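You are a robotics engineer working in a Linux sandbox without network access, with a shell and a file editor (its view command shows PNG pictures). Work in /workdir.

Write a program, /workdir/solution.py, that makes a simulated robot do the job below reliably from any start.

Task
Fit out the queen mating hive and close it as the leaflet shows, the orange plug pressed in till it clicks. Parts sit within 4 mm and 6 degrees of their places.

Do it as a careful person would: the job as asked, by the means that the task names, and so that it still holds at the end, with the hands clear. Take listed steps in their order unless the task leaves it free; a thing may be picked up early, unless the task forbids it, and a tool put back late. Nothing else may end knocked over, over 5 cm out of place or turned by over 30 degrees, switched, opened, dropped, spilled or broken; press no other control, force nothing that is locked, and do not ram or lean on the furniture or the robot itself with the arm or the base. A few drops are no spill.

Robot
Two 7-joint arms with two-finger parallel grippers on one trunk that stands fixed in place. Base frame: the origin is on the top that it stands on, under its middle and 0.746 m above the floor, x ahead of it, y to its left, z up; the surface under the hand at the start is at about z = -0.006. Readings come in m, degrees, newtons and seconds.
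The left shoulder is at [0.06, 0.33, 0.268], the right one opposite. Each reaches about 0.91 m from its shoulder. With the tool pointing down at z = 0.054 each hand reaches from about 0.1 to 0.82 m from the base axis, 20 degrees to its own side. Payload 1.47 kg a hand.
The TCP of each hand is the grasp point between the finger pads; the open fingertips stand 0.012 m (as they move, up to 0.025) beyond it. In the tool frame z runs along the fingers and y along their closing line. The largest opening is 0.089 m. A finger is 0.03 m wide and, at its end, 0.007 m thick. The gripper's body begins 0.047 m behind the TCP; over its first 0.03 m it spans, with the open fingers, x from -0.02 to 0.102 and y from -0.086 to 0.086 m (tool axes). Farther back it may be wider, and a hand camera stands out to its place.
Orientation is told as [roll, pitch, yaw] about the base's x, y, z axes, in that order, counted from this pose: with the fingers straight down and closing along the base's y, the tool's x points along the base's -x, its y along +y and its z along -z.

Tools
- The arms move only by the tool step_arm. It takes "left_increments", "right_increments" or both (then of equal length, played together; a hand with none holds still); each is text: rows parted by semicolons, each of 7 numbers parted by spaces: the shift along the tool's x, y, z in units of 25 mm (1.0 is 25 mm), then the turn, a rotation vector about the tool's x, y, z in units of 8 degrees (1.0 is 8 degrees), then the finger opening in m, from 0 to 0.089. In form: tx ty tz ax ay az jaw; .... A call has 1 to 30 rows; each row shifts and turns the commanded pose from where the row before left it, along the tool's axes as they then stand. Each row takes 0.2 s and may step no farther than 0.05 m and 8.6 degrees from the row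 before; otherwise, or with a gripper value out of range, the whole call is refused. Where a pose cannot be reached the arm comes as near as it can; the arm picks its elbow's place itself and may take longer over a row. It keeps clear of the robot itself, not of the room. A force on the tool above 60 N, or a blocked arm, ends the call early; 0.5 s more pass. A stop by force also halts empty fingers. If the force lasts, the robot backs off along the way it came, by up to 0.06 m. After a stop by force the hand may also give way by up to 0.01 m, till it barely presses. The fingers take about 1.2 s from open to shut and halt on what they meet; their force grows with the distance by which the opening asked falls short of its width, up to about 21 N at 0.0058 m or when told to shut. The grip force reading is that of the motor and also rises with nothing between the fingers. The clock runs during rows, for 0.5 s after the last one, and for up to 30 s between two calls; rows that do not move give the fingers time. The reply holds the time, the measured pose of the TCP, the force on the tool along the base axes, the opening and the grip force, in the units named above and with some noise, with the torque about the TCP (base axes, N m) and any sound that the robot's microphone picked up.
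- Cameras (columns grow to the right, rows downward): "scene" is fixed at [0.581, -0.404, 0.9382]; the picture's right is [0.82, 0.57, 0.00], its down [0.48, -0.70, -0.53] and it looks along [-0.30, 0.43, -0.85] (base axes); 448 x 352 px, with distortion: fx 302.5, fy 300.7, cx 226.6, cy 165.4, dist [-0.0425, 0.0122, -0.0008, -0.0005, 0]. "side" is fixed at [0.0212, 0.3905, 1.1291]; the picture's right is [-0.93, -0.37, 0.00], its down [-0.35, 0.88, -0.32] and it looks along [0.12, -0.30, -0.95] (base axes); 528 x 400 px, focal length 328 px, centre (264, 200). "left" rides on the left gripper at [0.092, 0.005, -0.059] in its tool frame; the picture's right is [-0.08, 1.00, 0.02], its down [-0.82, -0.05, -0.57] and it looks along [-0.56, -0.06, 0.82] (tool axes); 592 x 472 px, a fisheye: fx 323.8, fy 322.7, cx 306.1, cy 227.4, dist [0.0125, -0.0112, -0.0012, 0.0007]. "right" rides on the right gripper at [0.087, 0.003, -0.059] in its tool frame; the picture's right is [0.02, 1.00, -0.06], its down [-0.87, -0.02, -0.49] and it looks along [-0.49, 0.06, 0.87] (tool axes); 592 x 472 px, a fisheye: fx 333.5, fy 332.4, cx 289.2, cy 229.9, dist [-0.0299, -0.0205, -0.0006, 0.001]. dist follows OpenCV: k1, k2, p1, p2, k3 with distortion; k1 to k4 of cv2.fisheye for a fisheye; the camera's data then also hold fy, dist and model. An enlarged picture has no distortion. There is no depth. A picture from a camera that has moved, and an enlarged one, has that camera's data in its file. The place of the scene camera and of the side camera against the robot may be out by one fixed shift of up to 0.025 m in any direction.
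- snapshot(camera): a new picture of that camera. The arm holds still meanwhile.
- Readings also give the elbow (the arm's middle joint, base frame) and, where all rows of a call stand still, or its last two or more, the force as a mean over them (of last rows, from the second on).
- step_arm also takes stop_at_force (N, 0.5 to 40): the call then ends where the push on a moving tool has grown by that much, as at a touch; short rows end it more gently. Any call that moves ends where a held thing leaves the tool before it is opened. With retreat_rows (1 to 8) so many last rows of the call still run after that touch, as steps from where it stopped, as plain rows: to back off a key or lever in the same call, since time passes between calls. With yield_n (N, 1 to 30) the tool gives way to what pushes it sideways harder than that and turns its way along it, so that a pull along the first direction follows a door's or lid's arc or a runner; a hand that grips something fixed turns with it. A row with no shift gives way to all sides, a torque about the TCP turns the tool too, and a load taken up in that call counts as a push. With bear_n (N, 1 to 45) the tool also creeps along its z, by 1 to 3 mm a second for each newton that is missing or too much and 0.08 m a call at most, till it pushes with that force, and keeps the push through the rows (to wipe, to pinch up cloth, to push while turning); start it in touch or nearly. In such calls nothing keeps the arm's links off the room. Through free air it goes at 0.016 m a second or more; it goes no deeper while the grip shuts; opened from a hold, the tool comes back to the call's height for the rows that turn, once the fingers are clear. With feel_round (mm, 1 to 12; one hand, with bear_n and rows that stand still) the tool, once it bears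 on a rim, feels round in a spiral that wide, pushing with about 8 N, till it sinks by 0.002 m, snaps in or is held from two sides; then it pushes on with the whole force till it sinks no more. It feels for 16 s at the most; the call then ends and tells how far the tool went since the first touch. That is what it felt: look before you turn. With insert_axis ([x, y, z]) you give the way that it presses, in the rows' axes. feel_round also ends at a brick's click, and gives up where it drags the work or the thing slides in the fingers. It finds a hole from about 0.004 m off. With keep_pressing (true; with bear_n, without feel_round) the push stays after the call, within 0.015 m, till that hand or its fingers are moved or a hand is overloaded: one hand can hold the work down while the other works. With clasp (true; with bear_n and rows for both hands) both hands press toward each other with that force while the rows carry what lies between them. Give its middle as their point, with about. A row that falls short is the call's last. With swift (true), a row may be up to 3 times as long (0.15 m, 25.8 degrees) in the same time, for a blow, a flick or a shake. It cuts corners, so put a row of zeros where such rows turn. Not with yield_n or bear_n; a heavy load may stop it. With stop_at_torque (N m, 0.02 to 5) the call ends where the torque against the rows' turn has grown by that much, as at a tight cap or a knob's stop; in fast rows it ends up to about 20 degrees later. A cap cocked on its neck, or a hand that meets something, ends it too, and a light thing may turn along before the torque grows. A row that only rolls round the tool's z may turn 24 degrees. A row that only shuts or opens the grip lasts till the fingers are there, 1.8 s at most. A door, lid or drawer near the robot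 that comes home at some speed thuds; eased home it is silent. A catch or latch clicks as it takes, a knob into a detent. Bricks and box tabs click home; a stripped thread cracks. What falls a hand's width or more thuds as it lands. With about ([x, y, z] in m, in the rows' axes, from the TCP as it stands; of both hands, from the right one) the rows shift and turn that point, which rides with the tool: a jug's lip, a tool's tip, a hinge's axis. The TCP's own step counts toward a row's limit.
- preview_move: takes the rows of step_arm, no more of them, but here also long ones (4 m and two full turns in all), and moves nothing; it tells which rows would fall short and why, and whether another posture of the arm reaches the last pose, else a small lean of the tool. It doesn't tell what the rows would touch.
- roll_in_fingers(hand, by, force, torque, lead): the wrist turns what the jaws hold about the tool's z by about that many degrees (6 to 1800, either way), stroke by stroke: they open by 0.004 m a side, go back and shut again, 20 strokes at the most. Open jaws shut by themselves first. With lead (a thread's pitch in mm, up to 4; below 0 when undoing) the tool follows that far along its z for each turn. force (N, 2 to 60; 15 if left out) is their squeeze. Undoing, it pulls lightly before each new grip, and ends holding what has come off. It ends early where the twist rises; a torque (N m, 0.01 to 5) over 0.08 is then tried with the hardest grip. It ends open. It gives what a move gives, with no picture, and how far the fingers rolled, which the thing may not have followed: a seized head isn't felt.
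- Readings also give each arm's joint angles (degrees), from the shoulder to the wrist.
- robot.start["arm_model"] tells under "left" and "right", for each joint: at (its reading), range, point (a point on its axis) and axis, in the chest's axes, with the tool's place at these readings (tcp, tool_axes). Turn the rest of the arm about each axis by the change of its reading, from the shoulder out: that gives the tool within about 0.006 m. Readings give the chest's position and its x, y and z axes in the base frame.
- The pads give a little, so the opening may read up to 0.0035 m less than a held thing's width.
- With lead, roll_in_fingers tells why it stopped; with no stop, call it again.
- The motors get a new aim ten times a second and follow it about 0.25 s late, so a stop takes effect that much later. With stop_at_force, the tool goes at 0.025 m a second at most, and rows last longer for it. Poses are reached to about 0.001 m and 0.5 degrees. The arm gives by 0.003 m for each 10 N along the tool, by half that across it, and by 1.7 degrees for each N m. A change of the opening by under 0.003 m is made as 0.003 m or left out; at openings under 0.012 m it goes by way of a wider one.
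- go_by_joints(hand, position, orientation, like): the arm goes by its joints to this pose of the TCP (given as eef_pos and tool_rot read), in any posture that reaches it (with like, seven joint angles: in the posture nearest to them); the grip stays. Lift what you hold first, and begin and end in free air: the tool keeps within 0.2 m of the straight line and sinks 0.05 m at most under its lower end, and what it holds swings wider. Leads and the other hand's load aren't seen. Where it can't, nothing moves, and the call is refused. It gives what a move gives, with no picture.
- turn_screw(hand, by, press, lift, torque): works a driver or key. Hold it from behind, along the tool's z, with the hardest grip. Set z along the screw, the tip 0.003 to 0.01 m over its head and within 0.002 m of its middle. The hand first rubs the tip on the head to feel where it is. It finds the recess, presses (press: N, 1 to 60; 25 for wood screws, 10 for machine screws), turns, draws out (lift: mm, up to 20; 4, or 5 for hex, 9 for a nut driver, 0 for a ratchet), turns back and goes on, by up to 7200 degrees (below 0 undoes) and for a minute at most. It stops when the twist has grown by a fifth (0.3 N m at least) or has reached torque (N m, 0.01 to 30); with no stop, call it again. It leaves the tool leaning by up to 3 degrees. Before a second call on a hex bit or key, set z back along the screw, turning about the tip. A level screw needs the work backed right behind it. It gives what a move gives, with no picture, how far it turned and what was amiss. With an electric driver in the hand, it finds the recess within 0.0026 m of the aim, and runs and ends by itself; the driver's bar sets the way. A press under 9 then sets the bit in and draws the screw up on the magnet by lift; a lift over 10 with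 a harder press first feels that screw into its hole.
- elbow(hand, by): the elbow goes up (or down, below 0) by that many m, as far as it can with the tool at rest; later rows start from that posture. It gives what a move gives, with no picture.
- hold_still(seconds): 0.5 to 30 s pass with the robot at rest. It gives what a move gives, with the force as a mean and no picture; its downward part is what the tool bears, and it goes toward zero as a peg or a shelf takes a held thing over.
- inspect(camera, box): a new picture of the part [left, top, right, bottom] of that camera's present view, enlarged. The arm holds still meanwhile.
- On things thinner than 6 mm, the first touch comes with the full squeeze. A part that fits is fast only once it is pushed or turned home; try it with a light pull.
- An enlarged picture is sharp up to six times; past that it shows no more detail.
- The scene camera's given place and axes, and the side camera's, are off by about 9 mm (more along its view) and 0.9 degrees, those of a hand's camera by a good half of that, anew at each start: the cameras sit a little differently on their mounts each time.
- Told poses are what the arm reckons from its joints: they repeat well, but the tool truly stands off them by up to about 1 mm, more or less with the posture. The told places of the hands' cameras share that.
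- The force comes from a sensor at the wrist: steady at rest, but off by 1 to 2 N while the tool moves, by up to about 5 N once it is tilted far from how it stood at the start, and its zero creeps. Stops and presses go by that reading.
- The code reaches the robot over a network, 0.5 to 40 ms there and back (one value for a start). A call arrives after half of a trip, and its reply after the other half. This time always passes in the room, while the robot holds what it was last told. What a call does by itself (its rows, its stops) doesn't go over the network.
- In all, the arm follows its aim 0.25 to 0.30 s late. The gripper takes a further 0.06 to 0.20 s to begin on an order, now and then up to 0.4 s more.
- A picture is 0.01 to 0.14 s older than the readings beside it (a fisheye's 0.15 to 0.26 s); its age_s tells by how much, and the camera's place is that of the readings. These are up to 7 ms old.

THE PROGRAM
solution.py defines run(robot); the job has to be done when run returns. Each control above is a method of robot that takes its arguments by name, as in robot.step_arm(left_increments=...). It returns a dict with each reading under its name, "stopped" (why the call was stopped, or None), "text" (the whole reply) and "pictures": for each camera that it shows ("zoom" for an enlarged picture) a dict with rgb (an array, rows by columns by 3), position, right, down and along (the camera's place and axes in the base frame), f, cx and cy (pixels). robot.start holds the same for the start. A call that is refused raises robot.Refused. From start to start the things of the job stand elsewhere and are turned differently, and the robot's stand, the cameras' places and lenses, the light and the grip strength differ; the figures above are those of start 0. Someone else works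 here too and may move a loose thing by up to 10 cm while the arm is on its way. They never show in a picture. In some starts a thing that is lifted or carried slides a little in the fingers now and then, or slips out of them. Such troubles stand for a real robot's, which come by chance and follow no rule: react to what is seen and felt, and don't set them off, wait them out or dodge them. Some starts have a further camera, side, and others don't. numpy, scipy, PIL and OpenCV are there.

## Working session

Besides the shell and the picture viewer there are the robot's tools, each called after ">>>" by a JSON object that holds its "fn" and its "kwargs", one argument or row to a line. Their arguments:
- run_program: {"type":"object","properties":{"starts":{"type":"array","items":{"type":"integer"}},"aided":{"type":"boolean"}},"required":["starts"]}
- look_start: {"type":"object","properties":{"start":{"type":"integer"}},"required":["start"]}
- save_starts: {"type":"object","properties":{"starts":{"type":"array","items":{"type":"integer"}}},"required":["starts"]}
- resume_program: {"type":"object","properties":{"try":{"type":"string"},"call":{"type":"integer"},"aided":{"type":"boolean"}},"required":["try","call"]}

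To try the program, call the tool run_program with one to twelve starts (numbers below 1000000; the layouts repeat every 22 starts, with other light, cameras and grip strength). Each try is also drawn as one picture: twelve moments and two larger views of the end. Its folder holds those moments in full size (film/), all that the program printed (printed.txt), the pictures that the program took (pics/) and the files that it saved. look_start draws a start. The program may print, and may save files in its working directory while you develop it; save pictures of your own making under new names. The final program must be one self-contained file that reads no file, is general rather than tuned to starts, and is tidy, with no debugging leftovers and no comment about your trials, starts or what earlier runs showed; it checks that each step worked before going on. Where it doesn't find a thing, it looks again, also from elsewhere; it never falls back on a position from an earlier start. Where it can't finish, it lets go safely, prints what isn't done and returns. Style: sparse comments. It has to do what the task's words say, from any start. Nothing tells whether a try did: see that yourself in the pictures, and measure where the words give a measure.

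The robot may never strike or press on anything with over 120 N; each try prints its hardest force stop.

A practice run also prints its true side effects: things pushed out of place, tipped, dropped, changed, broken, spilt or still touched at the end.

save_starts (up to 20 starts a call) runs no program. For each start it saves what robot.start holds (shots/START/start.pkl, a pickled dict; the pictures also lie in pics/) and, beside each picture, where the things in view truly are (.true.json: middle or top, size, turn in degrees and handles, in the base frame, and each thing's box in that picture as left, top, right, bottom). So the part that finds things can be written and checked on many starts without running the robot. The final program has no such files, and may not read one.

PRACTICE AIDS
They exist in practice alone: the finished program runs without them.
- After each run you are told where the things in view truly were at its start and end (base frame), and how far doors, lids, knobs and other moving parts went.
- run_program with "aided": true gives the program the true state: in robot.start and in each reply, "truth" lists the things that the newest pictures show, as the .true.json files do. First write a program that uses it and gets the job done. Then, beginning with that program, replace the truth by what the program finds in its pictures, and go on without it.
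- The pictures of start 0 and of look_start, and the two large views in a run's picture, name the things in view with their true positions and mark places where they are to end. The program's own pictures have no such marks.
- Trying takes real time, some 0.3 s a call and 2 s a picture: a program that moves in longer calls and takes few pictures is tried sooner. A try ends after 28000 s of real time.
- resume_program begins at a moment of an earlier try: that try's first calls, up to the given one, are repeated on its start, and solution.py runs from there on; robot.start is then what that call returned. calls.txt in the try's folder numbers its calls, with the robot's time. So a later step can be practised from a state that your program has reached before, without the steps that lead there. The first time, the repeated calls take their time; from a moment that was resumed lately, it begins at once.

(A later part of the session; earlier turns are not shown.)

```bash
cd /workdir && cat src/c1_view.py src/c2_find.py
```

```text
# ---------------------------------------------------------------- pictures

def camera_pose(picture):
    pose = shift(*picture["position"])
    pose[:3, :3] = np.column_stack([picture["right"], picture["down"], picture["along"]])
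    return squared(pose)


class Camera:
    """A hand's camera: where it is told to sit on the tool, and how far off that it truly sits."""

    def __init__(self, picture, tool):
        self.lens = {key: value for key, value in picture.items() if key != "rgb"}
        self.size = np.array(picture["rgb"].shape[1::-1])
        self.mount = inv(tool) @ camera_pose(picture)
        self.pose = np.eye(4)


def project(lens, points):
    if lens.get("model") == "fisheye":
        radius = norm(points[..., :2]) + 1e-12
        angle = np.minimum(np.arctan2(radius, points[..., 2]), 1.4)
        gain = angle * np.polyval([*lens["dist"][::-1], 1], angle ** 2) / radius
    else:
        gain = 1 / np.maximum(points[..., 2], 0.005)
    focal = np.array([lens["f"], lens.get("fy", lens["f"])])
    return points[..., :2] * gain[..., None] * focal + [lens["cx"] - 0.5, lens["cy"] - 0.5]


class View:
    """A picture from a hand's camera; balls are the robot's parts that may be in the way."""

    def __init__(self, camera, picture, balls):
        self.camera, self.lens, self.told = camera, picture, camera_pose(picture)
        rgb = cv2.GaussianBlur(picture["rgb"].astype(np.float32), (0, 0), 0.7)
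        self.tone = rgb + 1.5 * (rgb - rgb.mean(2, keepdims=True))
        self.sight = np.where(ndimage.minimum_filter(rgb.max(2), 7, mode="constant") > 4, 9, 0).astype(np.float32)
        centres = carry(inv(self.pose), balls[:, :3])
        angles = np.linspace(0, 2 * np.pi, 16)[:, None]
        for centre, radius in sorted(zip(centres, balls[:, 3] + 0.004), key=lambda ball: -norm(ball[0])):
            if centre[2] > 0 and norm(centre) > 1.2 * radius:
                across = unit(np.cross(centre, [0, 1, 0])) * radius / np.sqrt(1 - (radius / norm(centre)) ** 2)
                ring = centre + np.cos(angles) * across + np.sin(angles) * np.cross(unit(centre), across)
                cv2.fillConvexPoly(self.sight, project(picture, ring).astype(np.int32), norm(centre) - radius)

    @property
    def pose(self):
        return self.told @ self.camera.pose

    @property
    def eye(self):
        return self.pose[:3, 3]

    def pixels(self, points):
        return project(self.lens, carry(inv(self.pose), points)).astype(np.float32)

    @staticmethod
    def sample(image, pixels):
        rows, columns = (np.clip(pixels[..., 1 - axis], 0, image.shape[axis] - 1).astype(int) for axis in (0, 1))
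        return image[rows, columns]

    def shows(self, points, pixels):
        return self.sample(self.sight, pixels) > norm(points - self.eye)

    def covers(self, thing):
        return self.shows(thing.outline(), self.pixels(thing.outline())).mean() > 0.6

    def without(self, known):
        """The view with the known things' edges left out, and all that is round the leaflet and the arms' feet."""
        view = copy.copy(self)
        view.sight = self.sight.copy()
        for thing in known:
            for pixel in np.rint(self.pixels(thing.edges(self.eye, known)[0])).astype(int).tolist():
                cv2.circle(view.sight, pixel, 25 if thing.shape in VAGUE else 3, 0, -1)
        return view

    def grain(self, blur):
        """The picture's edges, as complex numbers of twice their direction."""
        dy, dx = np.gradient(self.tone, axis=(0, 1)) / (self.tone.mean(2, keepdims=True) + 30)
        double = ((dy - 1j * dx) ** 2).sum(2) * (self.sight > 1)
        return ndimage.gaussian_filter(double / (np.abs(double) + 0.04 ** 2), blur)

    def match(self, grain, points, along):
        """How well edges through these points agree with the grain."""
        pixels = self.pixels(points)
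        step = (self.pixels(points + MM * along) - pixels) @ [1, 1j]
        return (self.sample(grain, pixels).conj() * step ** 2).real / (np.abs(step) ** 2 + 0.1)

    def edges_near(self, thing, others, reach):
        """For each edge point in sight: its normal, the size of a pixel there, and the picture's edges beside it."""
        points, along = thing.edges(self.eye, others)
        pixels, normals = self.pixels(points), np.cross(unit(points - self.eye), along)
        keep = self.shows(points, pixels) & (norm(normals) > 0.3)
        if keep.sum() < 6:
            return None
        points, along, pixels, normals = points[keep], along[keep], pixels[keep], unit(normals[keep])
        along = unit(self.pixels(points + MM * along) - pixels)
        across = along[:, ::-1] * [1, -1]
        size = MM / ((self.pixels(points + MM * normals) - pixels) * across).sum(1)
        count = int(min(reach / np.median(np.abs(size)), 80)) + 5
        steps = np.arange(-count - 0.5, count + 1)
        lines = [cv2.remap(self.tone, (pixels[:, None] + steps[:, None] * across[:, None] + side * along[:, None])
                           .astype(np.float32), None, cv2.INTER_LINEAR, borderMode=cv2.BORDER_REPLICATE)
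                 for side in (-1.5, 0, 1.5)]
        light = lines[1].mean((1, 2))[:, None] + 30
        slope, aslant = norm(np.diff(sum(lines), axis=1)) / 3 / light, (lines[2] - lines[0])
        aslant = norm(aslant[:, 1:-2] + aslant[:, 2:-1]) / 6 / light
        before, here, after = slope[:, :-2], slope[:, 1:-1], slope[:, 2:]
        strength = np.maximum(here - 1.5 * aslant - 0.004, 0) * (here > before) * (here >= after)
        offsets = np.arange(1 - count, count) + (after - before) / np.maximum(4 * here - 2 * before - 2 * after, 1e-6)
        best = np.argsort(-strength, 1)[:, :3 + count // 6]
        strength, offsets = np.take_along_axis(strength, best, 1), np.take_along_axis(offsets, best, 1)
        return points, normals, np.abs(size), offsets * size[:, None], strength / (strength + 0.025)
# ---------------------------------------------------------------- finding things

TABLE_AREA = (-0.06, -0.8), (0.8, 0.8)
ARM_SCATTER = np.diag([0.3, 0.3, 0.3, 0.08, 0.08, 0.08]) ** 2


def nudged(thing, frame, change):
    """The thing shifted (mm) and turned (degrees) in the frame's axes, and stretched (percent) along its own."""
    pose = frame @ shift(*change[:3] * MM) @ turn(*change[3:6]) @ inv(frame) @ thing.pose
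    return Thing(thing.name, thing.shape, pose, thing.scale * (1 + change[6:] / 100))


def evidence(thing, frame, views, others, reach):
    """Per edge point: how a nudge moves it, the size of a pixel, and the offsets and strengths of nearby edges."""
    found = [edges for edges in (view.edges_near(thing, others, reach * MM) for view in views) if edges]
    if not found:
        return None
    points, normals, size = (np.concatenate([edges[i] for edges in found]) for i in range(3))
    most = max(edges[3].shape[1] for edges in found)
    offsets, strength = (np.vstack([np.pad(edges[i], ((0, 0), (0, most - edges[i].shape[1]))) for edges in found])
                         for i in (3, 4))
    push = normals @ frame[:3, :3]
    moves = np.hstack([push, np.radians(np.cross(carry(inv(frame), points) / MM, push)),
                       thing.local(points) * (normals @ thing.pose[:3, :3]) / 100])
    return moves, size / MM, offsets / MM, strength


def best_nudge(moves, size, offsets, strength, spread, reach):
    """A random search for the nudge that lays most points on edges."""
    random = np.random.default_rng(0)
    some = random.permutation(len(moves))[:400]
    slack = np.maximum(size[some], reach / 12)
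    step = np.median(slack) / 2
    grid = np.arange(-reach, reach + step, step)
    table = (strength[some, :, None] * np.exp(-0.5 * ((offsets[some, :, None] - grid) / slack[:, None, None]) ** 2))
    table = table.max(1)
    trials = np.vstack([0 * spread, random.uniform(-1, 1, (1000, 9)) * spread])
    for _ in range(7):
        cells = np.clip(np.rint((trials @ moves[some].T + reach) / step).astype(int), 0, len(grid) - 1)
        best = trials[np.argsort(-table[np.arange(len(some)), cells].sum(1))[:20]]
        noise = random.normal(size=(400, 9)) * random.choice([0, 0.1, 0.1, 0.4], (400, 9))
        trials = np.vstack([best, np.clip(np.repeat(best, 20, 0) + noise * spread, -spread, spread)])
    return best[0]


def support(moves, match, weight):
    """How well the edges bear the thing out, on the whole and on its weakest side: 0 to 1."""
    weight = weight / weight.sum()
    moves = moves / (np.sqrt(weight @ moves ** 2) + 1e-6)
    mean, floor = weight @ match, 0.1 * np.eye(9)
    weakest = linalg.eigvalsh(moves.T * weight * match @ moves + mean * floor, moves.T * weight @ moves + floor)[0]
    return (mean + weakest) / 2 * len(match) / (len(match) + 15)


def fit(thing, views, spread, others=(), frame=None):
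    """Lays the thing on its edges in the views; spread is the largest nudge that it may need."""
    frame = shift(*thing.middle) if frame is None else frame
    spread = np.pad(spread, (0, 9 - len(spread))) + 1e-4
    radius = norm(thing.outline() - frame[:3, 3]).mean() / MM
    reach = spread[:3].max() + radius * (np.radians(spread[3:6].max()) + spread[6:].max() / 200)
    total = np.zeros(9)
    for stage in range(3):
        found = evidence(thing, frame, views, others, reach)
        if found is None:
            return thing.put(thing.pose)
        moves, size, offsets, strength = found
        change = best_nudge(*found, spread, reach) if stage == 0 else np.zeros(9)
        noise = np.hypot(0.6 * size, 0.3)
        for slack in np.linspace(reach / 12, 0, 6):
            misses = offsets - (moves @ change)[:, None]
            match = strength * np.exp(-0.5 * (misses / np.hypot(noise, slack)[:, None]) ** 2)
            miss, match = np.take_along_axis(misses, match.argmax(1)[:, None], 1)[:, 0], match.max(1)
            weighted = moves.T * match / (10 * (noise ** 2 + slack ** 2))
            sureness = weighted @ moves + np.diag(4 / spread ** 2)
            change = change + np.linalg.solve(sureness, weighted @ miss - 4 * (total + change) / spread ** 2)
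        thing, frame, total = nudged(thing, frame, change), frame @ shift(*change[:3] * MM), total + change
        reach = min(reach, 4)
    thing.score, thing.sureness = support(moves, match, 1 / size) * orangeness(views, thing), sureness
    return thing


class Plan:
    """The views laid on level planes and merged, over a patch of the table."""

    def __init__(self, views, low, high, cell):
        if len(views) < 2:
            raise Failed("the cameras do not get a view of the place")
        self.views, self.cell, self.levels = views, cell, {}
        self.grid = np.stack(np.meshgrid(*(np.arange(a, b, cell) for a, b in zip(low[:2], high[:2])), [0]), -1)[:, :, 0]

    def slopes(self, height):
        """For each view: its tone's slopes along y and x on the plane at this height, and how well it sees them."""
        points = self.grid + height * UP
        for view in self.views:
            pixels, steep = view.pixels(points), unit(view.eye - points)[..., 2]
            blur = 0.5 * self.cell * view.lens["f"] / max(view.eye[2] - height, 0.1)
            tone = cv2.remap(cv2.GaussianBlur(view.tone, (0, 0), blur), pixels, None, cv2.INTER_LINEAR)
            yield (np.gradient(tone, axis=(0, 1)) / (tone.mean(2, keepdims=True) + 30),
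                   (view.shows(points, pixels) * steep ** 4)[..., None])

    def edges(self, height):
        """The edges at this height, each as the cosine and sine of twice its direction."""
        level, total, weights = round(height / self.cell), 0, 0.1
        if level not in self.levels:
            for (dy, dx), weight in self.slopes(level * self.cell):
                double = np.stack([(dy ** 2 - dx ** 2).sum(2), -2 * (dx * dy).sum(2)], -1)
                total, weights = total + weight * double / (norm(double)[..., None] + 0.05 ** 2), weights + weight
            self.levels[level] = (total / weights).astype(np.float32)
        return self.levels[level]

    def cloud(self, heights):
        """Points on edges in space: where the views agree, and better than close by."""
        agreement = []
        for height in heights:
            seen = [(np.dstack(slopes), weight > 0) for slopes, weight in self.slopes(height)]
            seen = np.array([shows * slopes / (norm(slopes)[..., None] + 0.03) for slopes, shows in seen])
            agreement.append((norm(seen.sum(0)) ** 2 - (norm(seen) ** 2).sum(0)) / len(seen) / (len(seen) - 1))
        agreement = ndimage.gaussian_filter(np.array(agreement), (0, 1, 1))
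        ridges = (agreement > 0.2) & (agreement > 0.93 * ndimage.maximum_filter(agreement, (9, 3, 3)))
        return (self.grid + heights[:, None, None, None] * UP)[ridges & (agreement == agreement.max(0))]

    def guesses(self, thing, turns):
        """Poses of the thing, slid and turned to where its top edges match, the best first."""
        points, along = thing.edges(thing.middle + [0.001, 0.002, 30])
        points, along = points - thing.middle * [1, 1, 0], along[:, 0] + 1j * along[:, 1]
        layers, left = [], np.abs(along) > 0.9
        while len(layers) < 3 and left.sum() > 0.08 * len(points):
            near = np.abs(points[:, 2] - points[left, 2][::5, None]) < 2 * self.cell
            layers.append(near[(near & left).sum(1).argmax()] & left)
            left = left & ~layers[-1]
        half = int(norm(points[:, :2]).max() / self.cell) + 2
        angles = np.arange(*turns, min(15, 110 / half))
        best, best_angle = np.zeros((2, *self.grid.shape[:2]), np.float32)
        for angle in angles:
            spots = np.rint(carry(turn(z=angle), points) / self.cell).astype(int) + half
            double, response = (along * np.exp(1j * np.radians(angle))) ** 2, 0
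            for layer in layers:
                mask = np.zeros((2 * half + 1, 2 * half + 1, 2), np.float32)
                mask[spots[layer, 1], spots[layer, 0]] = np.column_stack([double.real, double.imag])[layer]
                edges = np.pad(self.edges(np.median(points[layer, 2])), ((half, half), (half, half), (0, 0)))
                response = response + cv2.matchTemplate(edges, mask, cv2.TM_CCORR)
            best_angle[response > best], best = angle, np.maximum(best, response)
        peaks = np.argwhere((best == ndimage.maximum_filter(best, 7)) & (best > 0))
        for row, column in sorted(peaks, key=lambda peak: -best[tuple(peak)])[:300]:
            yield shift(*self.grid[row, column]) @ turn(z=best_angle[row, column]) @ shift(*-thing.middle[:2]) @ thing.pose


def overlap(one, other, depth):
    """Whether two things would be in the same place."""
    return any(a.distance(b.world(b.shape.creases[::4, :3])).min() < -depth or a.distance(b.middle) < 0
               for a, b in ((one, other), (other, one)))


def search(plan, thing, others, spread=(5, 5, 0, 0, 0, 5), turns=(-90, 90), count=6, allowed=None, looks=None):
    """Fitted guesses, the best first; by default only such as are clear of the other things."""
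    def clear(guess):
        return not any(overlap(guess, other, 2 * plan.cell) for other in others)

    found, poses = [], plan.guesses(Thing(thing.name, looks or thing.shape, thing.pose, thing.scale), turns)
    for guess in itertools.islice(filter(allowed or clear, map(thing.put, poses)), count):
        views = sorted((view for view in plan.views if view.shows(guess.middle, view.pixels(guess.middle))),
                       key=lambda view: norm(view.eye - guess.middle))
        found.append(fit(guess, views[:4], spread, others))
    return sorted(found, key=lambda thing: -thing.score)


def tumbled(thing, cloud, views):
    """Guesses how the thing lies, the best first: one of its edges is laid along the cloud, then it is jiggled."""
    def axes_round(lines):
        lines = lines * random.choice([-1, 1], (len(lines), 1))
        side = unit(np.cross(lines, random.normal(size=lines.shape)))
        return np.stack([lines, side, np.cross(lines, side)], 1)

    def scores(turns, middles, some):
        return np.concatenate([
            sum(view.match(grain, points[some] @ turns[i:i + 500] + middles[i:i + 500], along[some] @ turns[i:i + 500])
                for view, grain in zip(views, grains)).mean(1) for i in range(0, len(turns), 500)])

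    if len(cloud) < 20:
        return []
    random = np.random.default_rng(0)
    edges = np.unique(np.vstack([thing.shape.edges(eye) for eye in 999 * np.eye(3)[:2]]), axis=0)
    points, along = (edges[:, :3] - thing.local(thing.middle)) * thing.scale * MM, edges[:, 3:]
    around = cloud[spatial.KDTree(cloud).query(cloud, 7)[1]]
    lines = np.linalg.svd(around - around.mean(1, keepdims=True))[2][:, 0]
    i, j = random.integers([[len(cloud)], [len(edges)]], size=(2, 200000))
    turns = axes_round(along[j]).transpose(0, 2, 1) @ axes_round(lines[i])
    middles, tries = cloud[i, None] - points[j, None] @ turns, 1
    for blur, kept in zip(np.linspace(4, 1, 12), np.geomspace(1000, 60, 12).astype(int)):
        grains = [view.grain(blur) for view in views]
        jiggle = random.normal(size=(len(turns), tries, 6)) * np.linspace(0, blur, tries)[:, None]
        turns = np.repeat(turns, tries, 0) @ Rotation.from_rotvec(0.025 * jiggle[..., :3].reshape(-1, 3)).as_matrix()
        middles = np.repeat(middles, tries, 0) + MM * jiggle[..., 3:].reshape(-1, 1, 3)
        score = scores(turns, middles, random.permutation(len(edges))[:30 + 8 * tries]).reshape(-1, tries)
        best = (np.arange(len(score)) * tries + score.argmax(1))[np.argsort(-score.max(1))]
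        kinds = np.rint(np.hstack([middles[best, 0] / 0.02, turns[best, 2], np.abs(turns[best, 0])]))
        best = best[np.sort(np.unique(kinds, axis=0, return_index=True)[1])[:kept]]
        turns, middles, tries = turns[best], middles[best], 12
    return [thing.put(shift(*middle[0]) @ linalg.block_diag(axes.T, 1) @ inv(thing.at(z=thing.shape.height / 2)) @ thing.pose)
            for axes, middle in zip(turns, middles)]


def colour(views, points):
    """The mean shares of red, green and blue at these points."""
    seen = [np.ones((1, 3))]
    for view in views:
        pixels = view.pixels(points)
        seen.append(cv2.remap(view.lens["rgb"], pixels[None], None, cv2.INTER_LINEAR)[0][view.shows(points, pixels)])
    return np.vstack(seen).sum(0) / np.vstack(seen).sum()


def orangeness(views, thing):
    """How much more the edges count for a plug whose head shows the right colour."""
    head = list(itertools.product((-5, 5), (-5, 5), (33, 40)))
    return 0.5 + 4 * colour(views, thing.world(head)) @ [1, -1, 0] if thing.shape is PLUG else 1


def find_box(views):
    plan = Plan(views, *TABLE_AREA, 0.005)
    found = [box for scale in (0.96, 1.01, 1.06)
             for box in search(plan, Thing("box", BOX, shift(z=-0.005), scale), [], (8, 8, 8, 0, 0, 4, 3, 3), count=3)]
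    rim = [(x, y, 124) for x in np.linspace(-115, 115, 20) for y in (-70.5, 70.5)]
    box = max(found, key=lambda box: box.score + colour(views, box.world(rim)) @ [-1, 0, 1])
    return Thing("box", BOX, box.pose, box.scale[:2].mean())


def calibrate(box, views):
    """Finds the box's place and size, and how the cameras truly sit, so that all views of it agree."""
    cameras = list(dict.fromkeys(view.camera for view in views))
    for spread in ((25, 25, 35, 1.5, 1.5, 3), (10, 10, 14, 1.5, 1.5, 2), (3, 3, 4, 1, 1, 1)):
        ways = [[fit(way, [view], spread, frame=way.at(z=110)) for view in views]
                for way in (box, box.put(box.pose @ turn(z=180)))]
        way = int(np.argmax([sum(seen.score for seen in way) for way in ways]))
        start, scale = box.pose @ turn(z=180 * way), box.scale[0]
        sightings = [(view, inv(view.pose) @ seen.at(z=110),
                      np.linalg.inv(np.linalg.cholesky(np.linalg.inv(seen.sureness)[:6, :6] + ARM_SCATTER)))
                     for view, seen in zip(views, ways[way]) if seen.score > 0.3]

        def settle(values):
            for camera, change in zip(cameras, values[5:].reshape(-1, 6)):
                camera.pose = shift(*change[:3] * 6 * MM) @ turn(*change[3:] * 0.7)
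            return Thing("box", BOX, start @ shift(*values[:3] * MM) @ turn(z=values[3]), scale + values[4] / 100)

        def misses(values):
            trial, found = settle(values), [values[5:]]
            for view, seen, weight in sightings:
                miss = inv(view.pose @ shift(*seen[:3, 3] * (trial.scale / scale - 1)) @ seen) @ trial.at(z=110)
                found.append(weight @ [*miss[:3, 3] / MM, *rotvec(miss)])
            return np.concatenate(found)

        solved = optimize.least_squares(misses, np.zeros(5 + 6 * len(cameras)), loss="soft_l1", f_scale=2)
        box = settle(solved.x)
    return box
```

```bash
cd /workdir && cat src/d_arm.py src/e_bench.py
```

```text
# ---------------------------------------------------------------- arms

UPPER_ARM = np.array([0.0525, 0.0, 0.293])
FOREARM = np.array([-0.0775, 0.0, 0.3425])
HAND = np.array([-0.076, 0.0, 0.2469])
FLANGE = np.diag([-1.0, -1.0, 1.0])
WIDEST, OPEN, SHUT = 0.089, 0.06, 0.001
PARKED = np.array([-55.0, -15, 0, 100, 0, 95, 0])


def hinge(axis, angle):
    i, j = (axis + 1) % 3, (axis + 2) % 3
    matrix = np.zeros(np.shape(angle) + (3, 3))
    matrix[..., axis, axis] = 1
    matrix[..., i, i] = matrix[..., j, j] = np.cos(angle)
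    matrix[..., j, i] = np.sin(angle)
    matrix[..., i, j] = -np.sin(angle)
    return matrix


def fingertip(gap):
    """How far the fingertips stand beyond the TCP."""
    return np.sqrt(0.055 ** 2 - (gap / 2 - 0.009) ** 2) - 0.030


def gripper_balls(pose, gap):
    """The hand as balls (x, y, z, radius)."""
    tip, half = fingertip(gap) / MM, gap / 2 / MM
    side = [(x, half + 3.5, tip - z, 3.5) for x in (-12, -4, 4, 12) for z in (3.2, 9, 15, 22, 30)]
    side += [(0, half + 7, tip - 17, 7), (0, half + 8, tip - 42, 10), (0, 36 + 0.7 * half, -44, 15),
             (0, 24, -70, 27), (0, 18, -110, 34)]
    middle = [(-34, 0, -98, 24), (89, 3, -68, 24), (55, 0, -100, 12), (0, 0, -150, 42), (0, 0, -195, 45),
              (0, 0, -245, 48)]
    balls = np.array(side + [(x, -y, z, r) for x, y, z, r in side] + middle) * MM
    return np.column_stack([carry(pose, balls[:, :3]), balls[:, 3]])


def rod(start, end, radius, count):
    return np.column_stack([np.linspace(start, end, count), np.full(count, radius)])


def ball_gap(some, others):
    return (norm(some[:, None, :3] - others[:, :3]) - some[:, None, 3] - others[:, 3]).min()


class Arm:
    def __init__(self, robot, side, readings):
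        self.robot, self.side, self.readings = robot, side, readings
        model = robot.start["arm_model"][side]
        self.shoulder = np.add(model["point"][1], robot.start["chest position"])
        self.limits = np.array(model["range"])
        self.signs = np.array([-1, 1, -1, 1, -1, 1, -1]) if side == "left" else np.ones(7)
        self.jaw = min(self.gap, WIDEST)
        self.camera = Camera(robot.start["pictures"][side], self.pose)
        self.other = self.held = self.load = self.grip = None
        self.shunned, self.trail, self.clicks = [], [], 0

    @property
    def pose(self):
        pose = shift(*self.readings[self.side + "_eef_pos"])
        pose[:3, :3] = Rotation.from_euler("xyz", self.readings[self.side + "_tool_rot"], degrees=True).as_matrix()
        return pose @ FINGERS_DOWN

    @property
    def joints(self):
        return np.array(self.readings[self.side + "_joint angles"])

    @property
    def force(self):
        return np.array(self.readings[self.side + "_contact_force"])

    @property
    def torque(self):
        return np.array(self.readings[self.side + "_wrist_torque"])

    @property
    def gap(self):
        return self.readings[self.side + "_finger_gap"]

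    @property
    def squeeze(self):
        return self.readings[self.side + "_grip_force"]

    def links(self, joints):
        q = np.radians(joints * self.signs)
        upper = hinge(2, q[0]) @ hinge(1, q[1]) @ hinge(2, q[2])
        fore = upper @ hinge(1, q[3])
        hand = fore @ hinge(2, q[4]) @ hinge(1, q[5])
        elbow = self.shoulder + upper @ UPPER_ARM
        wrist = elbow + fore @ FOREARM
        pose = shift(*wrist + hand @ HAND)
        pose[:3, :3] = hand @ hinge(2, q[6]) @ FLANGE
        return elbow, wrist - 0.23 * fore[:, 2], wrist, pose

    def postures(self, pose):
        """All joint angles that reach the pose, by a sweep of the last joint; the easiest come first."""
        q7 = np.radians(np.arange(-170, 170.1, 0.5))
        hand = pose[:3, :3] @ FLANGE @ hinge(2, -q7)
        wrist = pose[:3, 3] - self.shoulder - hand @ HAND
        bend = (norm(wrist) ** 2 - UPPER_ARM @ UPPER_ARM - FOREARM @ FOREARM) / (2 * norm(UPPER_ARM) * norm(FOREARM))
        q7, hand, wrist, bend = (a[np.abs(bend) < 0.97] for a in (q7, hand, wrist, bend))
        q4 = np.arccos(bend) + np.arctan2(*UPPER_ARM[::2]) - np.arctan2(*FOREARM[::2])
        v, w = hinge(1, -q4) @ UPPER_ARM + FOREARM, np.einsum("nji,nj->ni", hand, wrist)
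        found = []
        for wrist_way, shoulder_way in itertools.product((1, -1), repeat=2):
            with np.errstate(invalid="ignore"):
                q6 = wrist_way * np.arccos(v[:, 2] / norm(w[:, ::2])) - np.arctan2(w[:, 0], w[:, 2])
                q5 = np.arctan2(0, v[:, 0]) - np.arctan2(w[:, 1], np.cos(q6) * w[:, 0] + np.sin(q6) * w[:, 2])
                upper = shoulder_way * hand @ hinge(1, -q6) @ hinge(2, -q5) @ hinge(1, -q4)
                q2 = shoulder_way * np.arccos(shoulder_way * upper[:, 2, 2])
            q1, q3 = np.arctan2(upper[:, 1, 2], upper[:, 0, 2]), np.arctan2(upper[:, 2, 1], -upper[:, 2, 0])
            found.append(np.column_stack([q1, q2, q3, q4, q5, q6, q7]))
        found = (np.degrees(np.vstack(found)) * self.signs + 180) % 360 - 180
        room = np.minimum(found - self.limits[:, 0], self.limits[:, 1] - found).min(1)
        found = found[room > 4]
        return found[np.argsort(self.strain(found))]

    def strain(self, joints):
        room = np.minimum(joints - self.limits[:, 0], self.limits[:, 1] - joints)
        return (joints / 60) ** 2 @ [0.02, 0, 1, 0, 0.3, 0, 0] + np.exp(-room / 8).sum(-1)

    def balls(self, joints, gap, load=None):
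        """The hand with its load, and the rest of the arm."""
        elbow, crook, wrist, pose = self.links(joints)
        hand = gripper_balls(pose, gap)
        if load:
            hand = np.vstack([hand, np.pad(carry(pose, load.outline()), ((0, 0), (0, 1)))])
        return hand, np.vstack([rod(self.shoulder, elbow, 0.07, 5), rod(crook, wrist, 0.055, 5)])

    def own_room(self, joints, gap, load=None, beside=PARKED):
        """The least gap to the robot's own parts, with the other arm's joints as given."""
        hand, arm = self.balls(joints, gap, load)
        foot = rod(self.shoulder * [1, 1, 0], self.shoulder, 0.065, 8)
        rest = np.vstack([foot * [1, -1, 1, 2.3], rod(self.other.shoulder, self.other.links(beside)[0], 0.15, 4),
                          *self.other.balls(beside, self.other.gap), rod((-0.02, 0, 0), (-0.08, 0, 0.6), 0.035, 12)])
        return min(ball_gap(np.vstack([hand, arm[-1:]]), np.vstack([foot, arm[:3]])),
                   ball_gap(np.vstack([hand, arm]), rest))

    def room(self, joints, gap, things, load=None):
        """The gap to each of the things."""
        balls = np.vstack(self.balls(joints, gap, load))
        return np.array([(thing.distance(balls[:, :3]) - balls[:, 3]).min() for thing in things])

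    def posture(self, pose, gap=0.03, beside=PARKED):
        options = self.postures(pose)
        for joints in options[[i for i in (0, 8, 20, 40, 80, 160) if i < len(options)]]:
            shunned = any(np.abs(joints - other)[:6].max() < 12 for other in self.shunned)
            if not shunned and self.own_room(joints, gap, beside=beside) > 0.004:
                return joints
        return None

    def call(self, control, **arguments):
        try:
            reply = getattr(self.robot, control)(**arguments)
        except self.robot.Refused as refusal:
            raise NoWay(f"{control} was refused: {refusal}") from None
        self.readings.update(reply)
        self.clicks += bool(re.search("heard.*(snap|click)", reply["text"]))
        if self.load and (self.gap < SHUT or "left the tool" in (reply["stopped"] or "")):
            part = self.held
            part.pose, part.host, self.held, self.load = self.pose @ self.load.pose, None, None, None
            raise Slipped(part, "slipped out of the fingers")
        return reply

    def look(self, target, radius):
        """A picture from the hand's camera, enlarged round the target where that shows more."""
        self.wait(0.5)
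        point = carry(inv(self.pose @ self.camera.mount), target)
        half = max(50, np.arctan(radius / norm(point)) * self.camera.lens["f"])
        if half > 210:
            picture = self.call("snapshot", camera=self.side)["pictures"][self.side]
        else:
            middle = np.clip(project(self.camera.lens, point), half, self.camera.size - 1 - half)
            box = [int(edge) for edge in (*middle - half, *middle + half)]
            picture = self.call("inspect", camera=self.side, box=box)["pictures"]["zoom"]
        balls = [balls for arm in (self, self.other) for balls in arm.balls(arm.joints, arm.gap)]
        return View(self.camera, picture, np.vstack(balls))

    def rows(self, target, step):
        start = self.pose
        way, rotation = target[:3, 3] - start[:3, 3], rotvec(inv(start) @ target)
        count = int(max(1, np.ceil(norm(way) / step), np.ceil(norm(rotation) / 8)))
        return [" ".join(f"{value:.5f}" for value in (*way @ between(start, target, i / count)[:3, :3] / count / 0.025,
                                                      *rotation / count / 8, self.jaw)) for i in range(count)]

    def move(self, target, step, **guard):
        rows = self.rows(target, step)
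        for i in range(0, len(rows), 30):
            reply = self.call("step_arm", **{self.side + "_increments": "; ".join(rows[i:i + 30])}, **guard)
            if reply["stopped"]:
                return reply["stopped"]
        return None

    def line(self, target, step=0.04):
        if stopped := self.move(target, step):
            raise Failed(stopped)

    def feel(self, target, force, step):
        """Moves gently in a straight line; tells whether a touch ended it early."""
        return bool(self.move(target, step, stop_at_force=force))

    def rise(self, height, step):
        self.line(shift(z=height) @ self.pose, step)

    def settle(self, target):
        for _ in range(3):
            miss = inv(self.pose) @ target
            size = max(norm(miss[:3, 3]) / MM, norm(rotvec(miss)))
            if size < 0.5:
                break
            self.line(between(self.pose, target, 1 - 0.3 / size))

    def set_jaw(self, opening):
        self.jaw = float(np.clip(opening, 0, WIDEST))
        self.line(self.pose)

    def wait(self, seconds):
        self.call("hold_still", seconds=seconds)

    def weigh(self, seconds=0.5):
        self.wait(seconds)
        return self.force

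    def drawn_in(self, joints):
        """A high, folded posture that faces the same way as the given one."""
        pose = self.links(joints)[3]
        facing = heading(pose[:3, 3] - self.shoulder)
        return np.array([np.clip(facing, -165, 165) * self.signs[0], -22, 0, 105, 0, 97, joints[6]])

    def swing(self, goal):
        count = 1 + int((np.abs(goal - self.joints) / [80, 60, 60, 90, 90, 90, 400]).max())
        for joints in np.linspace(self.joints, goal, count + 1)[1:]:
            pose = self.links(joints)[3]
            angles = Rotation.from_matrix((pose @ FINGERS_DOWN)[:3, :3]).as_euler("xyz", degrees=True)
            reply = self.call("go_by_joints", hand=self.side, position=pose[:3, 3].tolist(),
                              orientation=angles.tolist(), like=joints.tolist())
            if reply["stopped"]:
                raise Failed(reply["stopped"])

    def travel(self, goal, things):
        """Goes through free air to the goal's joint angles, by the most direct route that is clear."""
        def clearance(joints):
            return np.append(self.room(joints, self.gap, things, self.load),
                             self.own_room(joints, self.gap, self.load, self.other.joints) + 0.015)

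        needed = np.minimum(np.minimum(clearance(self.joints), clearance(goal)) - 0.003, 0.025)
        for draws_in in ((0, 0), (1, 0), (0, 1), (1, 1)):
            ends = self.joints, goal
            route = [self.joints, *map(self.drawn_in, itertools.compress(ends, draws_in)), goal]
            if all((clearance(joints) > needed).all() for a, b in zip(route, route[1:])
                   for joints in np.linspace(a, b, 3 + int(np.abs(b - a).max() / 6))):
                with suppress(NoWay):
                    for joints in route[1:]:
                        self.trail.append(self.joints)
                        self.swing(joints)
                    return
        self.shunned.append(goal)
        raise NoWay(f"the {self.side} arm has no clear way")

    def park(self, things):
        goal = np.append(PARKED[:6], np.clip(self.joints[6], -150, 150))
        if np.abs(goal - self.joints).max() > 10:
            self.travel(goal, things)
        self.trail = []

    def vantage(self, target, distance, yaw, tilt, things, beside=PARKED):
        """Joint angles that show the target to the camera, from as near to the asked side as the arm reaches."""
        facing = heading(target - self.shoulder)
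        aim = carry(self.camera.mount, unit(np.array([0, -0.2, 1])) * distance)
        for outward, swing in itertools.product((0, 15, -15, 30, 45), (0, -25, 25, -50, 50)):
            pose = (shift(*target) @ turn(z=facing) @ turn(y=-outward) @ turn(z=yaw + swing) @ turn(y=tilt)
                    @ FINGERS_DOWN @ shift(*-aim))
            joints = self.posture(pose, self.gap, beside)
            if (joints is not None and self.strain(joints) < 2
                    and self.own_room(joints, self.gap, self.load, beside) > 0.02
                    and self.room(joints, self.gap, things, self.load).min() > 0.03):
                return joints
        return None
# ---------------------------------------------------------------- what is on the table

SEEN, SURE = 0.22, 0.36
PLAIN = {BOX: 0.34, STAND: 0.34, FEEDER: 0.3, FLOAT: 0.24, EXCLUDER: 0.3, FRAME: 0.3, LID: 0.35, CROWN: 0.35,
         PLUG: 0.3, ROOF: 0.35, BLOCK: 0.3}
ON_TABLE = (8, 8, 0, 0, 0, 6, 1, 1)
ANYHOW = (6, 6, 6, 4, 4, 4)
ANY_SIZE = (8, 8, 0, 0, 0, 3, 4.5, 4.5, 4.5)
FALLEN = {FEEDER: [(0, 90), (90, 0), (0, 180)], FLOAT: [(0, 99)], EXCLUDER: [(0, 88)], FRAME: [(0, 88)]}


class Bench:
    """The two arms, and what they have seen of the things on the table."""

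    def __init__(self, robot):
        readings = dict(robot.start)
        self.arms = left, right = [Arm(robot, side, readings) for side in ("left", "right")]
        left.other, right.other = right, left
        self.things, self.furniture = [], [Thing("all that is unseen", UNSEEN, shift())]
        self.table = self.ground = self.box = self.stand = None
        self.asides = itertools.cycle((0, 18, -18))

    @property
    def level(self):
        return self.table.pose[2, 3] if self.table else 0.0

    def others(self, thing):
        return [other for other in self.things if other is not thing]

    def obstacles(self, *but):
        return [thing for thing in self.things if thing.host not in self.arms and thing not in but] + self.furniture

    def no_go(self):
        """The obstacles, and the whole layer in which things may stand."""
        return self.obstacles() + [Thing("layer", TABLE, shift(z=self.level + 0.125))]

    def park(self, arm):
        """Where the arm has no clear route, the other one goes first, and then it goes back the way it came."""
        ways_out = [partial(arm.other.park, self.no_go())] + [partial(arm.swing, joints) for joints in arm.trail[::-1]]
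        for way_out in ways_out:
            with suppress(NoWay):
                return arm.park(self.no_go())
            with suppress(NoWay):
                way_out()
        arm.park(self.no_go())

    def send(self, arm, joints):
        self.park(arm.other)
        arm.travel(joints, self.no_go())

    def views(self, arm, target, radius, sides):
        """Pictures of the target from those of the sides (distance, yaw, tilt) that the arm gets to."""
        for side in sides:
            joints = arm.vantage(target, *side, self.no_go())
            if joints is not None:
                with suppress(NoWay):
                    self.send(arm, joints)
                    yield arm.look(target, radius)

    def overview(self):
        """Pictures of the whole table, each time from other spots."""
        aside, spots = next(self.asides), ((-60, 0.26), (-18, 0.46), (22, 0.5), (58, 0.3))
        targets = [(arm, arm.shoulder * [1, 1, 0] + turn(z=(inward + aside) * arm.signs[0])[:3, 0] * reach)
                   for arm in self.arms for inward, reach in spots]
        return [view for arm, target in targets for view in self.views(arm, target, 1, [(0.55, 180, 20)])]

    def close_ups(self, target, radius, count=3, aside=0):
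        distance = max(0.3, 1.7 * radius)
        sides = [(distance, yaw + aside, tilt) for yaw, tilt in ((100, 5), (180, 40), (260, 5), (180, -5), (20, 20))]
        arms = sorted(self.arms, key=lambda arm: (bool(arm.load), norm(arm.shoulder - target)))
        return list(itertools.islice((view for arm in arms for view in self.views(arm, target, radius, sides)), count))

    def onlooker(self, arm, held):
        """Brings the free arm to where it sees the box and, from the side, what the other one holds over it."""
        target, things = self.box.world((0, 0, 150)), self.no_go() + [held]
        side = (heading(arm.other.pose[:3, 1]) - heading(target - arm.shoulder) + 90) % 180 - 90
        ways = (0.7 * side, -30), (0.7 * side + 180, 65), (0, -30), (180, 65), (90, 0), (270, 0)
        for (yaw, tilt), distance in itertools.product(ways, (0.4, 0.5, 0.6, 0.75)):
            joints = arm.vantage(target, distance, yaw, tilt, things, arm.other.joints)
            if joints is not None:
                with suppress(NoWay):
                    return arm.travel(joints, things)

    def register(self, view):
        """Shifts a view so that it agrees with the others on where the box is."""
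        seen = fit(self.box, [view], (4, 4, 4), self.others(self.box))
        if seen.score > SEEN:
            view.told = self.box.pose @ inv(seen.pose) @ view.told

    @contextmanager
    def imagining(self, thing, pose):
        true = thing.pose, thing.host
        thing.pose, thing.host = pose, None
        try:
            yield
        finally:
            thing.pose, thing.host = true

    def update(self, thing, pose):
        """Takes on a new pose of the thing; what it bears goes along."""
        change = pose @ inv(thing.pose)
        for other in self.things:
            if thing in (other, other.host):
                other.pose = squared(change @ other.pose)

    def track(self, thing, views, spread, frame=None, least=SEEN):
        seen = fit(thing, views, spread, self.others(thing), frame)
        if seen.score > least:
            self.update(thing, seen.pose)
        return seen.score > least

    def candidates(self, plan, thing, fallen=False):
        """Where the thing may be lying on the table, the likeliest place first."""
        rivals, found = self.rivals(thing), []
        if thing.shape is BOX:
            found = search(plan, thing, rivals, count=3)
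        elif thing.shape is STAND:
            for looks, scale in ((FULL_STAND, 1), (STAND, 0.97), (STAND, 1.02)):
                found += search(plan, Thing(thing.name, STAND, thing.pose, scale), rivals, ANY_SIZE, count=4, looks=looks)
        else:
            for rest in [(0, 90), (0, 75)] if thing.shape is PLUG else [(0, 0)] + fallen * FALLEN.get(thing.shape, []):
                laid = thing.put(shift(z=self.level - thing.put(turn(*rest)).bottom) @ turn(*rest))
                found += search(plan, laid, rivals, (5, 5, 0, 0, 0, 8), (0, 360 if any(rest) else 180),
                                6 if thing.radius > 0.07 else 14)
        return sorted(found, key=lambda seen: -seen.score)

    def rivals(self, thing):
        return [other for other in self.obstacles(thing) if other.host is not thing and other.shape is not TABLE]

    def confirmed(self, thing, candidates):
        """Takes a close look at the likeliest places, and settles on the best if it bears the thing out."""
        looked = []
        for guess in candidates:
            if len(looked) < 3 and all(seen.score < SURE and norm(guess.middle - seen.middle) > 0.01 for seen in looked):
                views = self.close_ups(guess.middle, guess.radius + 0.03)
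                looked.append(fit(guess, views, ON_TABLE, self.rivals(thing)))
        best = max(looked, key=lambda seen: seen.score, default=None)
        if best is None or best.score < SEEN:
            return False
        self.update(thing, best.pose)
        thing.host = None
        return True

    def look_round(self, part, spot):
        """Pictures of a spot where the part may be; the things that stand there are brought up to date."""
        views = self.close_ups(spot * [1, 1, 0] + (self.level + 0.07) * UP, 0.21, 5, next(self.asides))
        for other in self.others(part):
            if other.host in (None, self.stand) and other.distance(spot * [1, 1, 0]) < 0.12:
                if not self.track(other, views, ON_TABLE, least=PLAIN[other.shape]) and other is part.host:
                    self.seek(other)
        return [view.without(self.rivals(part)) for view in views]

    def rummage(self, part, spot, host, seat):
        """Looks for a part, lying anyhow, round a spot; tells whether it was found."""
        plan, obstacles = Plan(self.look_round(part, spot), spot - 0.26, spot + 0.26, 0.002), self.obstacles(part)
        cloud = plan.cloud(self.level + np.arange(0, 0.23, 0.002))
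        for other in obstacles:
            cloud = cloud[other.distance(cloud) > (0.028 if other.shape in VAGUE else 0.004)]
        found = [*map(part.put, (part.pose, part.home, host.pose @ seat)), *self.candidates(plan, part, True)[:4],
                 *tumbled(part, cloud, plan.views)]
        for kept in (12, 6, 1):
            found = [fit(guess, plan.views, ANYHOW, self.others(part)) for guess in found]
            found = sorted((seen for seen in found if not any(overlap(seen, other, 0.005) for other in obstacles)),
                           key=lambda seen: -seen.score)[:kept]
        if not found or found[0].score < PLAIN[part.shape]:
            return False
        part.pose, part.host = found[0].pose, None
        for bearer in self.box, self.stand:
            if (np.abs(bearer.local(part.middle)[:2]) < (115, 55)).all():
                part.host = bearer
        return True

    def recover(self, part, host, seat):
        """Finds a part again: round where it was last, or else anywhere."""
        if not self.rummage(part, part.middle, host, seat):
            places = self.candidates(Plan(self.overview(), *TABLE_AREA, 0.002), part, True)[:2] + [self.box, self.stand]
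            if not any(self.rummage(part, place.middle, host, seat) for place in places):
                raise Lost(part, "is nowhere to be seen")

    def seek(self, thing):
        """Finds the box or the stand again: near where it was, or else anywhere."""
        plan = Plan(self.close_ups(thing.middle, 0.25), thing.middle - 0.3, thing.middle + 0.3, 0.002)
        if not self.confirmed(thing, self.candidates(plan, thing)[:1]):
            self.seek_everywhere(thing)

    def seek_everywhere(self, thing):
        if not self.confirmed(thing, self.candidates(Plan(self.overview(), *TABLE_AREA, 0.002), thing)):
            raise Lost(thing, "is nowhere to be seen")

    def add(self, plan, name, shape):
        unplaced = Thing(name, shape, shift(z=self.level), self.box.scale)
        found = self.candidates(plan, unplaced)
        thing = found[0] if found else unplaced
        if thing.score < SURE and not self.confirmed(thing, found):
            self.seek_everywhere(thing)
        self.things.append(thing)
        return thing

    def add_easel(self, plan):
        def behind_box(guess):
            return guess.middle[0] > self.box.middle[0] + 0.1

        leaflet = Thing("leaflet", LEAFLET, shift(z=self.level + 0.136) @ turn(x=60))
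        for seen in search(plan, leaflet, self.things, (15, 40, 8, 0, 0, 3, 6, 6), (-120, -60), 8, behind_box)[:1]:
            foot = shift(z=self.level - seen.pose[2, 3]) @ seen.pose @ turn(x=-60)
            self.furniture.append(Thing("leaflet", EASEL, foot, seen.scale[0]))

    def add_hanging(self, radius):
        """Looks for the top bars of the excluder and the frames in the stand; tells whether all were found."""
        def hangs(bar):
            return (np.abs(stand.local(bar.middle)[:2]) < (119, 9)).all()

        stand, scale = self.stand, self.box.scale[0]
        views = self.close_ups(stand.world((0, 0, 100)), radius)
        seen = fit(stand, views, ANY_SIZE)
        stand.pose, stand.scale = seen.pose, seen.scale
        plan, bars = Plan(views, stand.middle - 0.17, stand.middle + 0.17, 0.0015), []
        for (name, shape), top in itertools.product((("excluder", EXCLUDER), ("frame", FRAME)), (8, 17)):
            bar = Thing(name, Shape(shape.blocks[:2]), stand.at(z=100) @ shift(z=(top - shape.height * scale) * MM), scale)
            bars += [(seen, shape) for seen in search(plan, bar, [stand], (3, 3, 7, 2, 2, 3), (-22, 23), 8, hangs)]
        missing, hanging = [EXCLUDER] + 4 * [FRAME], []
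        for bar, shape in sorted(bars, key=lambda found: -found[0].score):
            if shape in missing and bar.score > SEEN and all(norm(bar.middle - part.middle) > 0.014 for part in hanging):
                missing.remove(shape)
                hanging.append(Thing(bar.name, shape, bar.pose, scale))
                hanging[-1].host, hanging[-1].score = stand, bar.score
        if not missing:
            self.things += hanging
        return not missing

    def survey(self):
        for arm in sorted(self.arms, key=lambda arm: arm.pose[1, 3] * arm.signs[0]):
            self.park(arm)
        views = self.overview()
        box = find_box(views)
        sides = (0.3, 20, 30), (0.36, 100, 0), (0.28, 180, 45), (0.26, 180, -10), (0.24, 270, 18)
        self.box = calibrate(box, [view for arm in self.arms[::-1]
                                   for view in self.views(arm, box.world((0, 0, 110)), 0.17, sides)])
        self.table = Thing("table", TABLE, shift(z=self.box.pose[2, 3]))
        self.things, self.furniture = [self.box], [self.table]
        coarse, fine = Plan(views, *TABLE_AREA, 0.004), Plan(views, *TABLE_AREA, 0.002)
        self.add_easel(coarse)
        self.add(coarse, "roof", ROOF)
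        self.stand = self.add(coarse, "stand", STAND)
        for name, shape in (("crown board", CROWN), ("lid", LID), ("feeder", FEEDER), ("float", FLOAT),
                            ("float", FLOAT), ("plug", PLUG)):
            self.add(fine, name, shape)
        with suppress(Failed):
            self.add(fine, "plug block", BLOCK)
        if not any(self.add_hanging(radius) for radius in (0.18, 0.21, 0.25)):
            raise Failed("the frames and the excluder are not all to be seen in the stand")
        borne = [arm.shoulder for arm in self.arms] + [thing.outline() for thing in self.things]
        self.ground = cv2.convexHull(np.vstack(borne)[:, :2].astype(np.float32))
        for arm in self.arms:
            self.furniture.append(Thing("arm's foot", FOOT, shift(*arm.shoulder[:2], self.level)))
            arm.set_jaw(OPEN)
```

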